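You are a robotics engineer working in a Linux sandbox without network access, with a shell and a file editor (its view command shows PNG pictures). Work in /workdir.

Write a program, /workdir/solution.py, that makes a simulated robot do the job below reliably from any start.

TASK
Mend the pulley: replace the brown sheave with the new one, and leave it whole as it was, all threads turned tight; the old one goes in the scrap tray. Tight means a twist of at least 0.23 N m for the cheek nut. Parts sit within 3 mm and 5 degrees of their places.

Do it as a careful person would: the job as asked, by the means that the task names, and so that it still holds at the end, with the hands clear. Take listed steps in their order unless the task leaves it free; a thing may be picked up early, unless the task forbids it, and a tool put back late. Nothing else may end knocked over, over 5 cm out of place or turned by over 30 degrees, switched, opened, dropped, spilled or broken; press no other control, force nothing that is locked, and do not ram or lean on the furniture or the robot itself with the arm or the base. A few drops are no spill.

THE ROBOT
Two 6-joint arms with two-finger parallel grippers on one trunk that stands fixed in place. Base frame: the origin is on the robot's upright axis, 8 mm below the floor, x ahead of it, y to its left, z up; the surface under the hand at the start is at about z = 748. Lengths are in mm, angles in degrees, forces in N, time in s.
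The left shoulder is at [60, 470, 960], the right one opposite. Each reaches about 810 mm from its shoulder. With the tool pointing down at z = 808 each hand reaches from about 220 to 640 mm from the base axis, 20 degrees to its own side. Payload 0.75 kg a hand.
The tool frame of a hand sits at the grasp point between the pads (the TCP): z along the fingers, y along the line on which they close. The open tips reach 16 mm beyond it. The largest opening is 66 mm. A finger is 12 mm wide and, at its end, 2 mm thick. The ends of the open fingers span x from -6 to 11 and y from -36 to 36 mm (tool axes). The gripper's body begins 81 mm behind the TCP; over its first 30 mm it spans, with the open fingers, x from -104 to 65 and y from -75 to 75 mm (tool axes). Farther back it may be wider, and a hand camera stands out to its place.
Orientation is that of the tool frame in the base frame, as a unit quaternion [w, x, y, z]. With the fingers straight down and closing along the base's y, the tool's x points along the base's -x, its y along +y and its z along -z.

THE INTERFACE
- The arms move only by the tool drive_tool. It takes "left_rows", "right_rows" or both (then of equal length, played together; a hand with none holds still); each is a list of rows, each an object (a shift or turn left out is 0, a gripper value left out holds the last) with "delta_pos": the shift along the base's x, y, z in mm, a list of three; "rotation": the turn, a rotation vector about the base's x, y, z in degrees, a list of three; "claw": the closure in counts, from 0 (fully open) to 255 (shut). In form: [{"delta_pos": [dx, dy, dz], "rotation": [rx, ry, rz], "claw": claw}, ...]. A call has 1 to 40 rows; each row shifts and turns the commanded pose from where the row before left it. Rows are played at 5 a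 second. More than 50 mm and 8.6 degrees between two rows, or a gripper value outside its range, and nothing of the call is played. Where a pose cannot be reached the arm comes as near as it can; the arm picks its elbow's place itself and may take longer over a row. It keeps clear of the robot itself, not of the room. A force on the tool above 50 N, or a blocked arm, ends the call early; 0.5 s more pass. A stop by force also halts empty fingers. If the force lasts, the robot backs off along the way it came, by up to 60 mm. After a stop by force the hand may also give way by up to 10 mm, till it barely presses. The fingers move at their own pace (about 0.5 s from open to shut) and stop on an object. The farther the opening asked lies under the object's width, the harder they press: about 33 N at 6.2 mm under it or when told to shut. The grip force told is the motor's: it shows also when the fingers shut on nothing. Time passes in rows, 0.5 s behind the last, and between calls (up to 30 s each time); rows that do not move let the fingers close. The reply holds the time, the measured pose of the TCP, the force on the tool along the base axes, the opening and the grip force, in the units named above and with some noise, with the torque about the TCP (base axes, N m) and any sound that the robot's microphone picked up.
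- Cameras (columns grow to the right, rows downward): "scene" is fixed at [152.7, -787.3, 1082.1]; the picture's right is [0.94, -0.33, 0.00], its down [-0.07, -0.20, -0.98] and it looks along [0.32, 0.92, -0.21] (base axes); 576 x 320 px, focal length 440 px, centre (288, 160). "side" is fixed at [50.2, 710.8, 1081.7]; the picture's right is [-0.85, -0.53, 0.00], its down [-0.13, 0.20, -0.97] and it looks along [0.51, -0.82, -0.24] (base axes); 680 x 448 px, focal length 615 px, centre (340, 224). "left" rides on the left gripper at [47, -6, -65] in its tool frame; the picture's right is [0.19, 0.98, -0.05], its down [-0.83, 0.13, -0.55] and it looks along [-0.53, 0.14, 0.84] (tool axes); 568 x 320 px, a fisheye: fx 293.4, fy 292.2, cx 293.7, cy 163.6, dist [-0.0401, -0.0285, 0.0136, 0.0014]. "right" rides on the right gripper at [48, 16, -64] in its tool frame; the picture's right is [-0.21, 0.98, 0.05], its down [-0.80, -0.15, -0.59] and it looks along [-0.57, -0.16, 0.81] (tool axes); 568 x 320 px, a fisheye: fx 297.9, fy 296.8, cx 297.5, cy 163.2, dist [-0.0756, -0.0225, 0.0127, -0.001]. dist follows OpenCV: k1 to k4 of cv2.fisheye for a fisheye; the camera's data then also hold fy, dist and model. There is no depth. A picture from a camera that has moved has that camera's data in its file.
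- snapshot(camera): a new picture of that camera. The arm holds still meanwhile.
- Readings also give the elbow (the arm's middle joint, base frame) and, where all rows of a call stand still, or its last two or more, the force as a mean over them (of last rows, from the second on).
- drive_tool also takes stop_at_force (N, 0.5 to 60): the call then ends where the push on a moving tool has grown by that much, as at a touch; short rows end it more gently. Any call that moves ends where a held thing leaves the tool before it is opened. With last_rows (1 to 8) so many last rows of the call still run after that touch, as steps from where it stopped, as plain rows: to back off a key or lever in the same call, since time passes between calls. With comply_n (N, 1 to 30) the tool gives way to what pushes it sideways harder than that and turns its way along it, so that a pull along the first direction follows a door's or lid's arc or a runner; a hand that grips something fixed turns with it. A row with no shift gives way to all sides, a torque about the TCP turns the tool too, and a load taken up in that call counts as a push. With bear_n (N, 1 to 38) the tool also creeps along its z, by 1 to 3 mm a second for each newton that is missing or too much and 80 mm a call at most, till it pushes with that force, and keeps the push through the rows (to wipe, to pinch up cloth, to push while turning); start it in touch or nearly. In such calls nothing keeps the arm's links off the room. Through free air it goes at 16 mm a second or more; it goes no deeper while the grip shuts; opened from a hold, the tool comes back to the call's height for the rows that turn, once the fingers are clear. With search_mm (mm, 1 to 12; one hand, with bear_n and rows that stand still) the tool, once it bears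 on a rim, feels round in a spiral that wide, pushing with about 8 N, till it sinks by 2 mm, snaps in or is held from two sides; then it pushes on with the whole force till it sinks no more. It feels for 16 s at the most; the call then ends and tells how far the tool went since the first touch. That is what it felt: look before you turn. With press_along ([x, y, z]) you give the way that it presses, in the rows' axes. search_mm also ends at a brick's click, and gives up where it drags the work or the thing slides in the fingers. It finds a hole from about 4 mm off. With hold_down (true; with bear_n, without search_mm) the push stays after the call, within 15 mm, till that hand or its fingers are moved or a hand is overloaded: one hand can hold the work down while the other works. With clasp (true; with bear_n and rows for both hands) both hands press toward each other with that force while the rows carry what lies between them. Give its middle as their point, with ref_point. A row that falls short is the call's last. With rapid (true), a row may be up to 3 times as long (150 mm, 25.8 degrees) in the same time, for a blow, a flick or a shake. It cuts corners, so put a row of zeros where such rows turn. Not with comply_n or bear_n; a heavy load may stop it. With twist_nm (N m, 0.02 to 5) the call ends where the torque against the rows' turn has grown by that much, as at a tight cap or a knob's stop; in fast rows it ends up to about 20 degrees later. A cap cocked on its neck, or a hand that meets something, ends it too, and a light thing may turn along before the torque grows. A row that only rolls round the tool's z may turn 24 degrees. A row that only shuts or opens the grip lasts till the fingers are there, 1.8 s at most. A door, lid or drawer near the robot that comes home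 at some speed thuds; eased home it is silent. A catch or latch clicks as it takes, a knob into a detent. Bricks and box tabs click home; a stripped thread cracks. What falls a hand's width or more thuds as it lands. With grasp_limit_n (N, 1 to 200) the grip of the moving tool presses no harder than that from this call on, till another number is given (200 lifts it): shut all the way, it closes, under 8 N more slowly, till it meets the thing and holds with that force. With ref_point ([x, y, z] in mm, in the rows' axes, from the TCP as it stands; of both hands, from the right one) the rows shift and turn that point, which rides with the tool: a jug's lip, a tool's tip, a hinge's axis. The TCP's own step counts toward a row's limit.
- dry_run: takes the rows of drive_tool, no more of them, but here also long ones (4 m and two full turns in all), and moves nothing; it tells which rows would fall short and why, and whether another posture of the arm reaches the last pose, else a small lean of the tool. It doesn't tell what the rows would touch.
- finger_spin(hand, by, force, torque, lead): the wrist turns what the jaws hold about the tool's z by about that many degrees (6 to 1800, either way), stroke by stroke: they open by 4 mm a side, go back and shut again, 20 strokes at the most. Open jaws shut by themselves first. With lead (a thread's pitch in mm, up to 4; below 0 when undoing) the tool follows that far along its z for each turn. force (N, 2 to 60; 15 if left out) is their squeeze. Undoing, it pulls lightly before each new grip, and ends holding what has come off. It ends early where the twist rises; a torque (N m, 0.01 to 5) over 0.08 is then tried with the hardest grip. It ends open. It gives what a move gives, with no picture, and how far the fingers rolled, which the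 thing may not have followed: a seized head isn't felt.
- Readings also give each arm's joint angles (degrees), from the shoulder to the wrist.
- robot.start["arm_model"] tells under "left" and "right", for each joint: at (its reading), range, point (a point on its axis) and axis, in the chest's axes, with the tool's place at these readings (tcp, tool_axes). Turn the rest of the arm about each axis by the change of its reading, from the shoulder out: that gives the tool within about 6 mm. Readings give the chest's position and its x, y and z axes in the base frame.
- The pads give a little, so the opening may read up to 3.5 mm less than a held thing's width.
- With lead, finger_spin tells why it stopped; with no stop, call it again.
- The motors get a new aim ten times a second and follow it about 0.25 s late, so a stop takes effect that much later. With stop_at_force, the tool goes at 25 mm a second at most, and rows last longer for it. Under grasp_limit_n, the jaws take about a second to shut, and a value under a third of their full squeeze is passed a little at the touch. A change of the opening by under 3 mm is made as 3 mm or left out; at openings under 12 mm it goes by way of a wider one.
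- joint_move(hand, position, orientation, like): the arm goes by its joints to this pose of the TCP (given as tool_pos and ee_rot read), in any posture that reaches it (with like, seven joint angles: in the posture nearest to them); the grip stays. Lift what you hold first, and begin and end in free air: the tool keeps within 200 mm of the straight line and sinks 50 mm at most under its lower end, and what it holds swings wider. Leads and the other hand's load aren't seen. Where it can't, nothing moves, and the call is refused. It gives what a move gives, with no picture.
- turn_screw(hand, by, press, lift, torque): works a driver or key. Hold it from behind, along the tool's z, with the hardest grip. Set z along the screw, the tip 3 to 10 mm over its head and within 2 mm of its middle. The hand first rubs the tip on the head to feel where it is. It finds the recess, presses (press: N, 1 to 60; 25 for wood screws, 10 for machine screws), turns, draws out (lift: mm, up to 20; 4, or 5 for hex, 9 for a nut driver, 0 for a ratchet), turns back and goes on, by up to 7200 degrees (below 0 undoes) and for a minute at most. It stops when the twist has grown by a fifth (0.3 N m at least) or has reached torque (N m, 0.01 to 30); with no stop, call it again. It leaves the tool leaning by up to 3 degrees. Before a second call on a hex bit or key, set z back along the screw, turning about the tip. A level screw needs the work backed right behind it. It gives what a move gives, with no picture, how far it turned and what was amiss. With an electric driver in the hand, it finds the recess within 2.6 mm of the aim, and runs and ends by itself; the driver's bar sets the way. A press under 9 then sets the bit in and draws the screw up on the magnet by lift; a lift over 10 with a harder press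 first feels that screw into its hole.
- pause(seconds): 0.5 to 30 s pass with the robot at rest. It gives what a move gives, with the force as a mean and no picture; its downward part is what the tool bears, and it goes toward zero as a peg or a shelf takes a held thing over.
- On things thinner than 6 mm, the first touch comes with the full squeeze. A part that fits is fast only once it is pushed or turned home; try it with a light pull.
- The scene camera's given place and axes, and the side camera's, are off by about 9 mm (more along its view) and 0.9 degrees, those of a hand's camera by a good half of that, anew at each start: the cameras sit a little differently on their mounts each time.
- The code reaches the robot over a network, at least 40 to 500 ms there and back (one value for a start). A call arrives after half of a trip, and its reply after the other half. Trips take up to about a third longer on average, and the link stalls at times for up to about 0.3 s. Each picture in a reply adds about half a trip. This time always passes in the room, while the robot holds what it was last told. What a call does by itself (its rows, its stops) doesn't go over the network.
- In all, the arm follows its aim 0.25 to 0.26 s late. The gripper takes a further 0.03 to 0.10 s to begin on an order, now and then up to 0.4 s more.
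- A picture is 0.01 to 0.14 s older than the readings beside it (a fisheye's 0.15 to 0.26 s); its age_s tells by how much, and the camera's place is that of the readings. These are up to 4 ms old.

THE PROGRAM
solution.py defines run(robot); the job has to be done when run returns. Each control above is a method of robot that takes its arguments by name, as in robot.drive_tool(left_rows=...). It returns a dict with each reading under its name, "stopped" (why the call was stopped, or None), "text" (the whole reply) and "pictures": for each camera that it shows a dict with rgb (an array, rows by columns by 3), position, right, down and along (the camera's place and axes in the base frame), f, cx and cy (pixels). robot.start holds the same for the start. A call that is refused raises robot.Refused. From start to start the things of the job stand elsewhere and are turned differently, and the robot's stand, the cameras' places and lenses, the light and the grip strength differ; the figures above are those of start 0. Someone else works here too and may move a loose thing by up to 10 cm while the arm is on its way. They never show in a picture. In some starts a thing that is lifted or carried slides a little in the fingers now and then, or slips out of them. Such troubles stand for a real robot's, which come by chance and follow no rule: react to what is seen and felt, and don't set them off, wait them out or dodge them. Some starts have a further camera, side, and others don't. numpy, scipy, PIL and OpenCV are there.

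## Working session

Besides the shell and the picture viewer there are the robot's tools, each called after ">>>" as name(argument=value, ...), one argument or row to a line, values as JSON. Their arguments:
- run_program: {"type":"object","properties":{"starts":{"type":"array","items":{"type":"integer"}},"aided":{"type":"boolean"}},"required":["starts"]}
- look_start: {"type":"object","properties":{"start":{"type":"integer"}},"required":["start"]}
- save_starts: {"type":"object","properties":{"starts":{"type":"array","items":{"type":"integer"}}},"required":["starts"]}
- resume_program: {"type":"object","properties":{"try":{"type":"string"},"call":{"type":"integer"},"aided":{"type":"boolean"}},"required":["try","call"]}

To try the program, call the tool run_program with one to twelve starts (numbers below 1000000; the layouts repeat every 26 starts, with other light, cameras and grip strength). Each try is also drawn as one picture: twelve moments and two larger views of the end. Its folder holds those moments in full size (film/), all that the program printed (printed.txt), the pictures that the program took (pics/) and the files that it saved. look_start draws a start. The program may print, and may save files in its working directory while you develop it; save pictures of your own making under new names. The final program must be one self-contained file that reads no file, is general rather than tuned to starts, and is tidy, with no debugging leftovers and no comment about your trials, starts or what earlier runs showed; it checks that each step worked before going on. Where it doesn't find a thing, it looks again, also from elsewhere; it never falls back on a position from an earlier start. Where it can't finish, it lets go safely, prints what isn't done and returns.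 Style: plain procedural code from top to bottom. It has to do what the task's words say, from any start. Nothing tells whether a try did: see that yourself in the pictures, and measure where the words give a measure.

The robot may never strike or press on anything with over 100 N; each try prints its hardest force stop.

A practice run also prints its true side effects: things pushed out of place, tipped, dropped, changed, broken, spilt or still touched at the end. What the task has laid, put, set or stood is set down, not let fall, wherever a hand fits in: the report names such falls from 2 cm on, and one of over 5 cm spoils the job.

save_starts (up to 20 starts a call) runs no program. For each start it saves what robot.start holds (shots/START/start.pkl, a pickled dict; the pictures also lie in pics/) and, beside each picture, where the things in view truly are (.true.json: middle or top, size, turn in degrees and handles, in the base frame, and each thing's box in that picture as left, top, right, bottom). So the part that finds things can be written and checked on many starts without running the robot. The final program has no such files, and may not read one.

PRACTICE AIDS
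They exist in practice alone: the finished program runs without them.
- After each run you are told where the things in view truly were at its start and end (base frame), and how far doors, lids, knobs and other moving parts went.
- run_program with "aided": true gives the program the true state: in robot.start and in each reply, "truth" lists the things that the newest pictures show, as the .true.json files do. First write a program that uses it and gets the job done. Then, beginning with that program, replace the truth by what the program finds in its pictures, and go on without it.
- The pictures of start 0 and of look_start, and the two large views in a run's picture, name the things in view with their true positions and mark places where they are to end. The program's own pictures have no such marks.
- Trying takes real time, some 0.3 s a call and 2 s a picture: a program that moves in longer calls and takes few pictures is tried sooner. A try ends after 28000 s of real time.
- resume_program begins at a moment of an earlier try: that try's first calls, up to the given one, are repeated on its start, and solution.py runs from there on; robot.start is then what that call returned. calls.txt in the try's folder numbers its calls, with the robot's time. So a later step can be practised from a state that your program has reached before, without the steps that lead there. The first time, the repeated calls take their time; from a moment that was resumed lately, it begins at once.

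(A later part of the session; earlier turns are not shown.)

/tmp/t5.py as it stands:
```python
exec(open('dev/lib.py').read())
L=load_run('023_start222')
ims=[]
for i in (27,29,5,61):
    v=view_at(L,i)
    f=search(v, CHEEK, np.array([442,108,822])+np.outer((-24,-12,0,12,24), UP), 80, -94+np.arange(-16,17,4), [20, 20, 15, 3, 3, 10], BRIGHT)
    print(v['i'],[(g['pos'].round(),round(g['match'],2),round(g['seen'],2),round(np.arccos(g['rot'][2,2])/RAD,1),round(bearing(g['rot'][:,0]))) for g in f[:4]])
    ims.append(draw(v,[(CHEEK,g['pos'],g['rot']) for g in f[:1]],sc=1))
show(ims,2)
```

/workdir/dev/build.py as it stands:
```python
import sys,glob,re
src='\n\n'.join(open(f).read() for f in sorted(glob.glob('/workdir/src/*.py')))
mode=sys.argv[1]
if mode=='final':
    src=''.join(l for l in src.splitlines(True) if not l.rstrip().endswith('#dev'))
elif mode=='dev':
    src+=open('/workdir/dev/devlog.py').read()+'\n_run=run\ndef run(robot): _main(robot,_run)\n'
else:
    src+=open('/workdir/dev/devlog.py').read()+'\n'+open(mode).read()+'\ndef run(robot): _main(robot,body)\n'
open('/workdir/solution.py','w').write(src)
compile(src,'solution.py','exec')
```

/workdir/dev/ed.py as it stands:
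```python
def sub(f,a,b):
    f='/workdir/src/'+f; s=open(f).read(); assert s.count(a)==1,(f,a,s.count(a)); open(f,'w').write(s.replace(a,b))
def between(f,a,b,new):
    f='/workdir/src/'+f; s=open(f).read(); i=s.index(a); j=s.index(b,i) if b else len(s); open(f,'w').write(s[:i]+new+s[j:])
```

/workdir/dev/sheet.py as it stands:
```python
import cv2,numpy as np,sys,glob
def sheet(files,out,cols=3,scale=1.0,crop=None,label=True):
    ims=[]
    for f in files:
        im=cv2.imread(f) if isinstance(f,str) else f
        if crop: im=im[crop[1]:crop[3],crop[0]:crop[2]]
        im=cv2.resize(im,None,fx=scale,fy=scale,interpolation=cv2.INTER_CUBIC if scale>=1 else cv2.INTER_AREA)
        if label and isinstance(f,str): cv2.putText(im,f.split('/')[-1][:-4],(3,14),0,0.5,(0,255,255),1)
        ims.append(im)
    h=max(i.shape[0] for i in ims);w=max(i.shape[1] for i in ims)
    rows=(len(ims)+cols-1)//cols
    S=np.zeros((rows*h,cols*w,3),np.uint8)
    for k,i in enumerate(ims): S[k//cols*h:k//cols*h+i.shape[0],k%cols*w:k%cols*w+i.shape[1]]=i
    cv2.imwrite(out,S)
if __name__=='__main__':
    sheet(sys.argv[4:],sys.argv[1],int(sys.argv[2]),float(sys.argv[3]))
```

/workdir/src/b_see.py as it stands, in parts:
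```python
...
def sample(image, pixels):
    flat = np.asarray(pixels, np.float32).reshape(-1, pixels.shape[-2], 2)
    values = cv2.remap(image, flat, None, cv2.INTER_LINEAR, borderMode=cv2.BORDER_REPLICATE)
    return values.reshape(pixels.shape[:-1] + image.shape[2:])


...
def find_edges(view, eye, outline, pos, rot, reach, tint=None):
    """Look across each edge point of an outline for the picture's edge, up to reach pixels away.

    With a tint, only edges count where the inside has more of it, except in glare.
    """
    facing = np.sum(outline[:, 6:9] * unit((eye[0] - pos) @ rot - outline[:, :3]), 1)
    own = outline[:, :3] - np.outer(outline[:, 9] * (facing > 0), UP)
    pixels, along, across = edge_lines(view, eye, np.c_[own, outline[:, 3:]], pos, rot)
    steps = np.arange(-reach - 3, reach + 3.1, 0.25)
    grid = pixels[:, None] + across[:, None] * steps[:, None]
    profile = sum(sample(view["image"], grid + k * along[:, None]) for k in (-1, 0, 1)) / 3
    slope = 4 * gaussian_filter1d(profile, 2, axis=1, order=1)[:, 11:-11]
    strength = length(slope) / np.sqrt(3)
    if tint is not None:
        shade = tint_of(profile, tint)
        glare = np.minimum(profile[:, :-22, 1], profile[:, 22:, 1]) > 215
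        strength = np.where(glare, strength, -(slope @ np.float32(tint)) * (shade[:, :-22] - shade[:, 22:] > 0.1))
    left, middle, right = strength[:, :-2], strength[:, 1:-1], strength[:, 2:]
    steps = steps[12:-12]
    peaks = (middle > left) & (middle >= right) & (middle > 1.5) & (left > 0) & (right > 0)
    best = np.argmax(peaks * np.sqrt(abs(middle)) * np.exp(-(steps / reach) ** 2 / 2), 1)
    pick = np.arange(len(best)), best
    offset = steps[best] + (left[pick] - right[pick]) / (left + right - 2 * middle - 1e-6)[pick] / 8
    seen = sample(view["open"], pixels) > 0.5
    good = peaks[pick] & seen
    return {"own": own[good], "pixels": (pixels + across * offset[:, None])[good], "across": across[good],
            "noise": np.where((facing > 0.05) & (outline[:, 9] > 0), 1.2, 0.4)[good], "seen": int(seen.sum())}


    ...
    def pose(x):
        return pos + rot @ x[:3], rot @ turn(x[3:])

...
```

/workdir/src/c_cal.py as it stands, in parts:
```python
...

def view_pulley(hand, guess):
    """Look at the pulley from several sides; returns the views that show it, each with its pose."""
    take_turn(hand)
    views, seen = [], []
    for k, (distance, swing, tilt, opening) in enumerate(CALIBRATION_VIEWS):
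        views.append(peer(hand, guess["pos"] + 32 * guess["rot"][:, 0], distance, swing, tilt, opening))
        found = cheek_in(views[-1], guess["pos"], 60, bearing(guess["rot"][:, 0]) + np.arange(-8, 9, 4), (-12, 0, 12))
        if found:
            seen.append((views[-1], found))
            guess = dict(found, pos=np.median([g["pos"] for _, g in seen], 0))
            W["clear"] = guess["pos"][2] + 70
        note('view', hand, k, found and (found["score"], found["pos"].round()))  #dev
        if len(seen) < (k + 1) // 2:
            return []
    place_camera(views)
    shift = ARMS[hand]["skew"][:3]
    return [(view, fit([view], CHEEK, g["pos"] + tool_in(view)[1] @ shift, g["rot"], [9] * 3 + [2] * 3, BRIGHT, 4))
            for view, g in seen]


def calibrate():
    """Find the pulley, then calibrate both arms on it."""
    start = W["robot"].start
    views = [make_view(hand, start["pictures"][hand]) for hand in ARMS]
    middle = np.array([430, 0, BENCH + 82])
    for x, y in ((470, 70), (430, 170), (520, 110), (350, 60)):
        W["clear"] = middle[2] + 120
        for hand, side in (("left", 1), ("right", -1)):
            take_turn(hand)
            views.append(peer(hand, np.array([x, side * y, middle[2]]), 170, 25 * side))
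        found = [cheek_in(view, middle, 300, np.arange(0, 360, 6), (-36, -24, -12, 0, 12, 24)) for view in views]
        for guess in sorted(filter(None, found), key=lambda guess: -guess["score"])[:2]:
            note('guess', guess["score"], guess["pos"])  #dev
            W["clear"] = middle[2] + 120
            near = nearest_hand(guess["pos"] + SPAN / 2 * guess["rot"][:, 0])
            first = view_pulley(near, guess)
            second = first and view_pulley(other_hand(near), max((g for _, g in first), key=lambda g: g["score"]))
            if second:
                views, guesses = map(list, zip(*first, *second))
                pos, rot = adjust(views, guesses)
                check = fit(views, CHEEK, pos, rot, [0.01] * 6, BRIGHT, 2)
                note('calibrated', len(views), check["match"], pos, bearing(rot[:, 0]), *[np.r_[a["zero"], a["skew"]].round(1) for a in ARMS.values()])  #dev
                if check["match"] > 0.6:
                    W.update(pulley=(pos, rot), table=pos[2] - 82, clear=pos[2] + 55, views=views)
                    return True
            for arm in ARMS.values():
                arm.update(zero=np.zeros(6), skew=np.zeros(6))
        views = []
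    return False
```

```bash
cd /workdir && python3 - <<'E'
import sys; sys.path.insert(0,'dev')
from ed import *
sub('b_see.py','''    seen = sample(view["open"], pixels) > 0.5
    good =''','''    seen = (sample(view["open"], pixels) > 0.5) & (profile.min((1, 2)) < 246)
    good =''')
sub('b_see.py','''    With a tint, only edges count where the inside has more of it, except in glare.
''','''    With a tint, only edges count where the inside has more of it, except in glare. Pure white counts as unseen.
''')
sub('c_cal.py','''def view_pulley(hand, guess):
    """Look at the pulley from several sides; returns the views that show it, each with its pose."""''','''def view_pulley(hand, guess, misses):
    """Look at the pulley from several sides; returns the views that show it, each with its pose, if not too many miss."""''')
sub('c_cal.py','''        if len(seen) < (k + 1) // 2:
''','''        if k + 1 - len(seen) > misses:
''')
sub('c_cal.py','view_pulley(near, guess)','view_pulley(near, guess, 3)')
sub('c_cal.py','''key=lambda g: g["score"]))
''','''key=lambda g: g["score"]), 7)
''')
E
python3 /tmp/t5.py | sed 's/np.float64//g; s/array//g'; python3 dev/build.py dev
```

```text
28 [(([402., 100., 834.]), (0.59), 0.73, (8.7), -101), (([403., 101., 832.]), (0.59), 0.74, (6.7), -101), (([432.,  82., 844.]), (0.74), 0.42, (0.1), -88), (([400., 100., 852.]), (0.61), 0.62, (1.3), -100)]
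30 [(([441., 114., 808.]), (0.76), 0.66, (4.4), -89), (([441., 114., 811.]), (0.75), 0.65, (4.0), -91), (([439.,  83., 830.]), (0.66), 0.59, (2.8), -87), (([481., 165., 803.]), (0.61), 0.66, (6.2), -107)]
6 [(([440.,  88., 799.]), (0.79), 0.86, (4.7), -81), (([425.,  91., 837.]), (0.76), 0.89, (0.5), -82), (([425.,  92., 837.]), (0.73), 0.9, (0.6), -82), (([442.,  96., 790.]), (0.74), 0.88, (2.5), -81)]
62 [(([401.,  28., 802.]), (0.62), 0.59, (0.3), -102), (([401.,  43., 809.]), (0.49), 0.52, (0.1), -102), (([401.,  41., 814.]), (0.46), 0.54, (0.6), -102), (([401.,  60., 801.]), (0.39), 0.51, (0.2), -102)]
```

>>> save_starts(
  starts=[300,301,302,303,304,305,306,307,308,309,310,311,312,313,314,315,316,317,318,319],
)

```text
shots/300: start.pkl, pics/000_scene.true.json, pics/000_right.true.json, pics/000_left.true.json, pics/000_side.true.json
shots/301: start.pkl, pics/000_scene.true.json, pics/000_right.true.json, pics/000_left.true.json, pics/000_side.true.json
shots/302: start.pkl, pics/000_scene.true.json, pics/000_right.true.json, pics/000_left.true.json, pics/000_side.true.json
shots/303: start.pkl, pics/000_scene.true.json, pics/000_right.true.json, pics/000_left.true.json, pics/000_side.true.json
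shots/304: start.pkl, pics/000_scene.true.json, pics/000_right.true.json, pics/000_left.true.json, pics/000_side.true.json
shots/305: start.pkl, pics/000_scene.true.json, pics/000_right.true.json, pics/000_left.true.json, pics/000_side.true.json
shots/306: start.pkl, pics/000_scene.true.json, pics/000_right.true.json, pics/000_left.true.json, pics/000_side.true.json
shots/307: start.pkl, pics/000_scene.true.json, pics/000_right.true.json, pics/000_left.true.json, pics/000_side.true.json
shots/308: start.pkl, pics/000_scene.true.json, pics/000_right.true.json, pics/000_left.true.json, pics/000_side.true.json
shots/309: start.pkl, pics/000_scene.true.json, pics/000_right.true.json, pics/000_left.true.json, pics/000_side.true.json
shots/310: start.pkl, pics/000_scene.true.json, pics/000_right.true.json, pics/000_left.true.json, pics/000_side.true.json
shots/311: start.pkl, pics/000_scene.true.json, pics/000_right.true.json, pics/000_left.true.json, pics/000_side.true.json
shots/312: start.pkl, pics/000_scene.true.json, pics/000_right.true.json, pics/000_left.true.json, pics/000_side.true.json
shots/313: start.pkl, pics/000_scene.true.json, pics/000_right.true.json, pics/000_left.true.json, pics/000_side.true.json
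shots/314: start.pkl, pics/000_scene.true.json, pics/000_right.true.json, pics/000_left.true.json, pics/000_side.true.json
shots/315: start.pkl, pics/000_scene.true.json, pics/000_right.true.json, pics/000_left.true.json, pics/000_side.true.json
shots/316: start.pkl, pics/000_scene.true.json, pics/000_right.true.json, pics/000_left.true.json, pics/000_side.true.json
shots/317: start.pkl, pics/000_scene.true.json, pics/000_right.true.json, pics/000_left.true.json, pics/000_side.true.json
shots/318: start.pkl, pics/000_scene.true.json, pics/000_right.true.json, pics/000_left.true.json, pics/000_side.true.json
shots/319: start.pkl, pics/000_scene.true.json, pics/000_right.true.json, pics/000_left.true.json, pics/000_side.true.json
```

>>> save_starts(
  starts=[320,321,322,323,324,325,326,327,328,329,330,331,332,333,334,335,336,337,338,339],
)

```text
shots/320: start.pkl, pics/000_scene.true.json, pics/000_right.true.json, pics/000_left.true.json, pics/000_side.true.json
shots/321: start.pkl, pics/000_scene.true.json, pics/000_right.true.json, pics/000_left.true.json, pics/000_side.true.json
shots/322: start.pkl, pics/000_scene.true.json, pics/000_right.true.json, pics/000_left.true.json, pics/000_side.true.json
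shots/323: start.pkl, pics/000_scene.true.json, pics/000_right.true.json, pics/000_left.true.json, pics/000_side.true.json
shots/324: start.pkl, pics/000_scene.true.json, pics/000_right.true.json, pics/000_left.true.json, pics/000_side.true.json
shots/325: start.pkl, pics/000_scene.true.json, pics/000_right.true.json, pics/000_left.true.json, pics/000_side.true.json
shots/326: start.pkl, pics/000_scene.true.json, pics/000_right.true.json, pics/000_left.true.json, pics/000_side.true.json
shots/327: start.pkl, pics/000_scene.true.json, pics/000_right.true.json, pics/000_left.true.json, pics/000_side.true.json
shots/328: start.pkl, pics/000_scene.true.json, pics/000_right.true.json, pics/000_left.true.json, pics/000_side.true.json
shots/329: start.pkl, pics/000_scene.true.json, pics/000_right.true.json, pics/000_left.true.json, pics/000_side.true.json
shots/330: start.pkl, pics/000_scene.true.json, pics/000_right.true.json, pics/000_left.true.json, pics/000_side.true.json
shots/331: start.pkl, pics/000_scene.true.json, pics/000_right.true.json, pics/000_left.true.json, pics/000_side.true.json
shots/332: start.pkl, pics/000_scene.true.json, pics/000_right.true.json, pics/000_left.true.json, pics/000_side.true.json
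shots/333: start.pkl, pics/000_scene.true.json, pics/000_right.true.json, pics/000_left.true.json, pics/000_side.true.json
shots/334: start.pkl, pics/000_scene.true.json, pics/000_right.true.json, pics/000_left.true.json, pics/000_side.true.json
shots/335: start.pkl, pics/000_scene.true.json, pics/000_right.true.json, pics/000_left.true.json, pics/000_side.true.json
shots/336: start.pkl, pics/000_scene.true.json, pics/000_right.true.json, pics/000_left.true.json, pics/000_side.true.json
shots/337: start.pkl, pics/000_scene.true.json, pics/000_right.true.json, pics/000_left.true.json, pics/000_side.true.json
shots/338: start.pkl, pics/000_scene.true.json, pics/000_right.true.json, pics/000_left.true.json, pics/000_side.true.json
shots/339: start.pkl, pics/000_scene.true.json, pics/000_right.true.json, pics/000_left.true.json, pics/000_side.true.json
```

>>> save_starts(
  starts=[340,341,342,343,344,345,346,347,348,349,350,351,352,353,354,355,356,357,358,359],
)

```text
shots/340: start.pkl, pics/000_scene.true.json, pics/000_right.true.json, pics/000_left.true.json, pics/000_side.true.json
shots/341: start.pkl, pics/000_scene.true.json, pics/000_right.true.json, pics/000_left.true.json, pics/000_side.true.json
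shots/342: start.pkl, pics/000_scene.true.json, pics/000_right.true.json, pics/000_left.true.json, pics/000_side.true.json
shots/343: start.pkl, pics/000_scene.true.json, pics/000_right.true.json, pics/000_left.true.json, pics/000_side.true.json
shots/344: start.pkl, pics/000_scene.true.json, pics/000_right.true.json, pics/000_left.true.json, pics/000_side.true.json
shots/345: start.pkl, pics/000_scene.true.json, pics/000_right.true.json, pics/000_left.true.json, pics/000_side.true.json
shots/346: start.pkl, pics/000_scene.true.json, pics/000_right.true.json, pics/000_left.true.json, pics/000_side.true.json
shots/347: start.pkl, pics/000_scene.true.json, pics/000_right.true.json, pics/000_left.true.json, pics/000_side.true.json
shots/348: start.pkl, pics/000_scene.true.json, pics/000_right.true.json, pics/000_left.true.json, pics/000_side.true.json
shots/349: start.pkl, pics/000_scene.true.json, pics/000_right.true.json, pics/000_left.true.json, pics/000_side.true.json
shots/350: start.pkl, pics/000_scene.true.json, pics/000_right.true.json, pics/000_left.true.json, pics/000_side.true.json
shots/351: start.pkl, pics/000_scene.true.json, pics/000_right.true.json, pics/000_left.true.json, pics/000_side.true.json
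shots/352: start.pkl, pics/000_scene.true.json, pics/000_right.true.json, pics/000_left.true.json, pics/000_side.true.json
shots/353: start.pkl, pics/000_scene.true.json, pics/000_right.true.json, pics/000_left.true.json, pics/000_side.true.json
shots/354: start.pkl, pics/000_scene.true.json, pics/000_right.true.json, pics/000_left.true.json, pics/000_side.true.json
shots/355: start.pkl, pics/000_scene.true.json, pics/000_right.true.json, pics/000_left.true.json, pics/000_side.true.json
shots/356: start.pkl, pics/000_scene.true.json, pics/000_right.true.json, pics/000_left.true.json, pics/000_side.true.json
shots/357: start.pkl, pics/000_scene.true.json, pics/000_right.true.json, pics/000_left.true.json, pics/000_side.true.json
shots/358: start.pkl, pics/000_scene.true.json, pics/000_right.true.json, pics/000_left.true.json, pics/000_side.true.json
shots/359: start.pkl, pics/000_scene.true.json, pics/000_right.true.json, pics/000_left.true.json, pics/000_side.true.json
```

```bash
cd /workdir; cat > dev/ext.py <<'E'
import glob,cv2,numpy as np,sys
sys.path.insert(0,'/workdir/dev')
from sheet import sheet
R={};I={}
for d in glob.glob('/workdir/shots/*/'):
    s=int(d.split('/')[-2])
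    if s<int(sys.argv[1]): continue
    for h in('left','right'):
        f=glob.glob(d+f'pics/*{h}.png')
        im=cv2.imread(f[0]); I[s,h]=im
        c=im[:150,120:450].astype(float); m=np.median(c.reshape(-1,3),0)
        g=cv2.cvtColor(im,cv2.COLOR_BGR2GRAY).astype(np.float32)
        R[s,h]=dict(clip=(im[...,1]>248).mean(),dark=-m[1],cold=-np.log(m[2]/m[0]),warm=np.log(m[2]/m[0]),red=np.log(m[2]/m[1]),green=-np.log(m[2]/m[1]),noise=np.median(abs(cv2.Laplacian(g,-1)[:150,120:450]))/m[1]*100)
ims=[]
for key in('clip','dark','cold','red','noise'):
    top=sorted(R,key=lambda k:-R[k][key])[:4]
    print(key,[(k,round(float(R[k][key]),2)) for k in top])
    for k in top:
        im=cv2.resize(I[k],None,fx=.55,fy=.55,interpolation=cv2.INTER_AREA); cv2.putText(im,f'{key} {k}',(3,12),0,.4,(0,0,255),1); ims.append(im)
sheet(ims,'/workdir/view/a.png',4)
E
python3 dev/ext.py 300
```

```text
clip [((306, 'left'), 0.06), ((305, 'right'), 0.04), ((350, 'right'), 0.04), ((350, 'left'), 0.04)]
dark [((302, 'right'), -61.0), ((331, 'right'), -83.0), ((344, 'right'), -84.0), ((313, 'right'), -86.0)]
cold [((302, 'right'), -0.24), ((304, 'right'), -0.34), ((350, 'right'), -0.36), ((336, 'left'), -0.38)]
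red [((306, 'left'), 0.4), ((359, 'left'), 0.37), ((323, 'left'), 0.37), ((352, 'left'), 0.36)]
noise [((331, 'right'), 6.02), ((343, 'left'), 5.5), ((337, 'right'), 5.41), ((343, 'right'), 5.15)]
```

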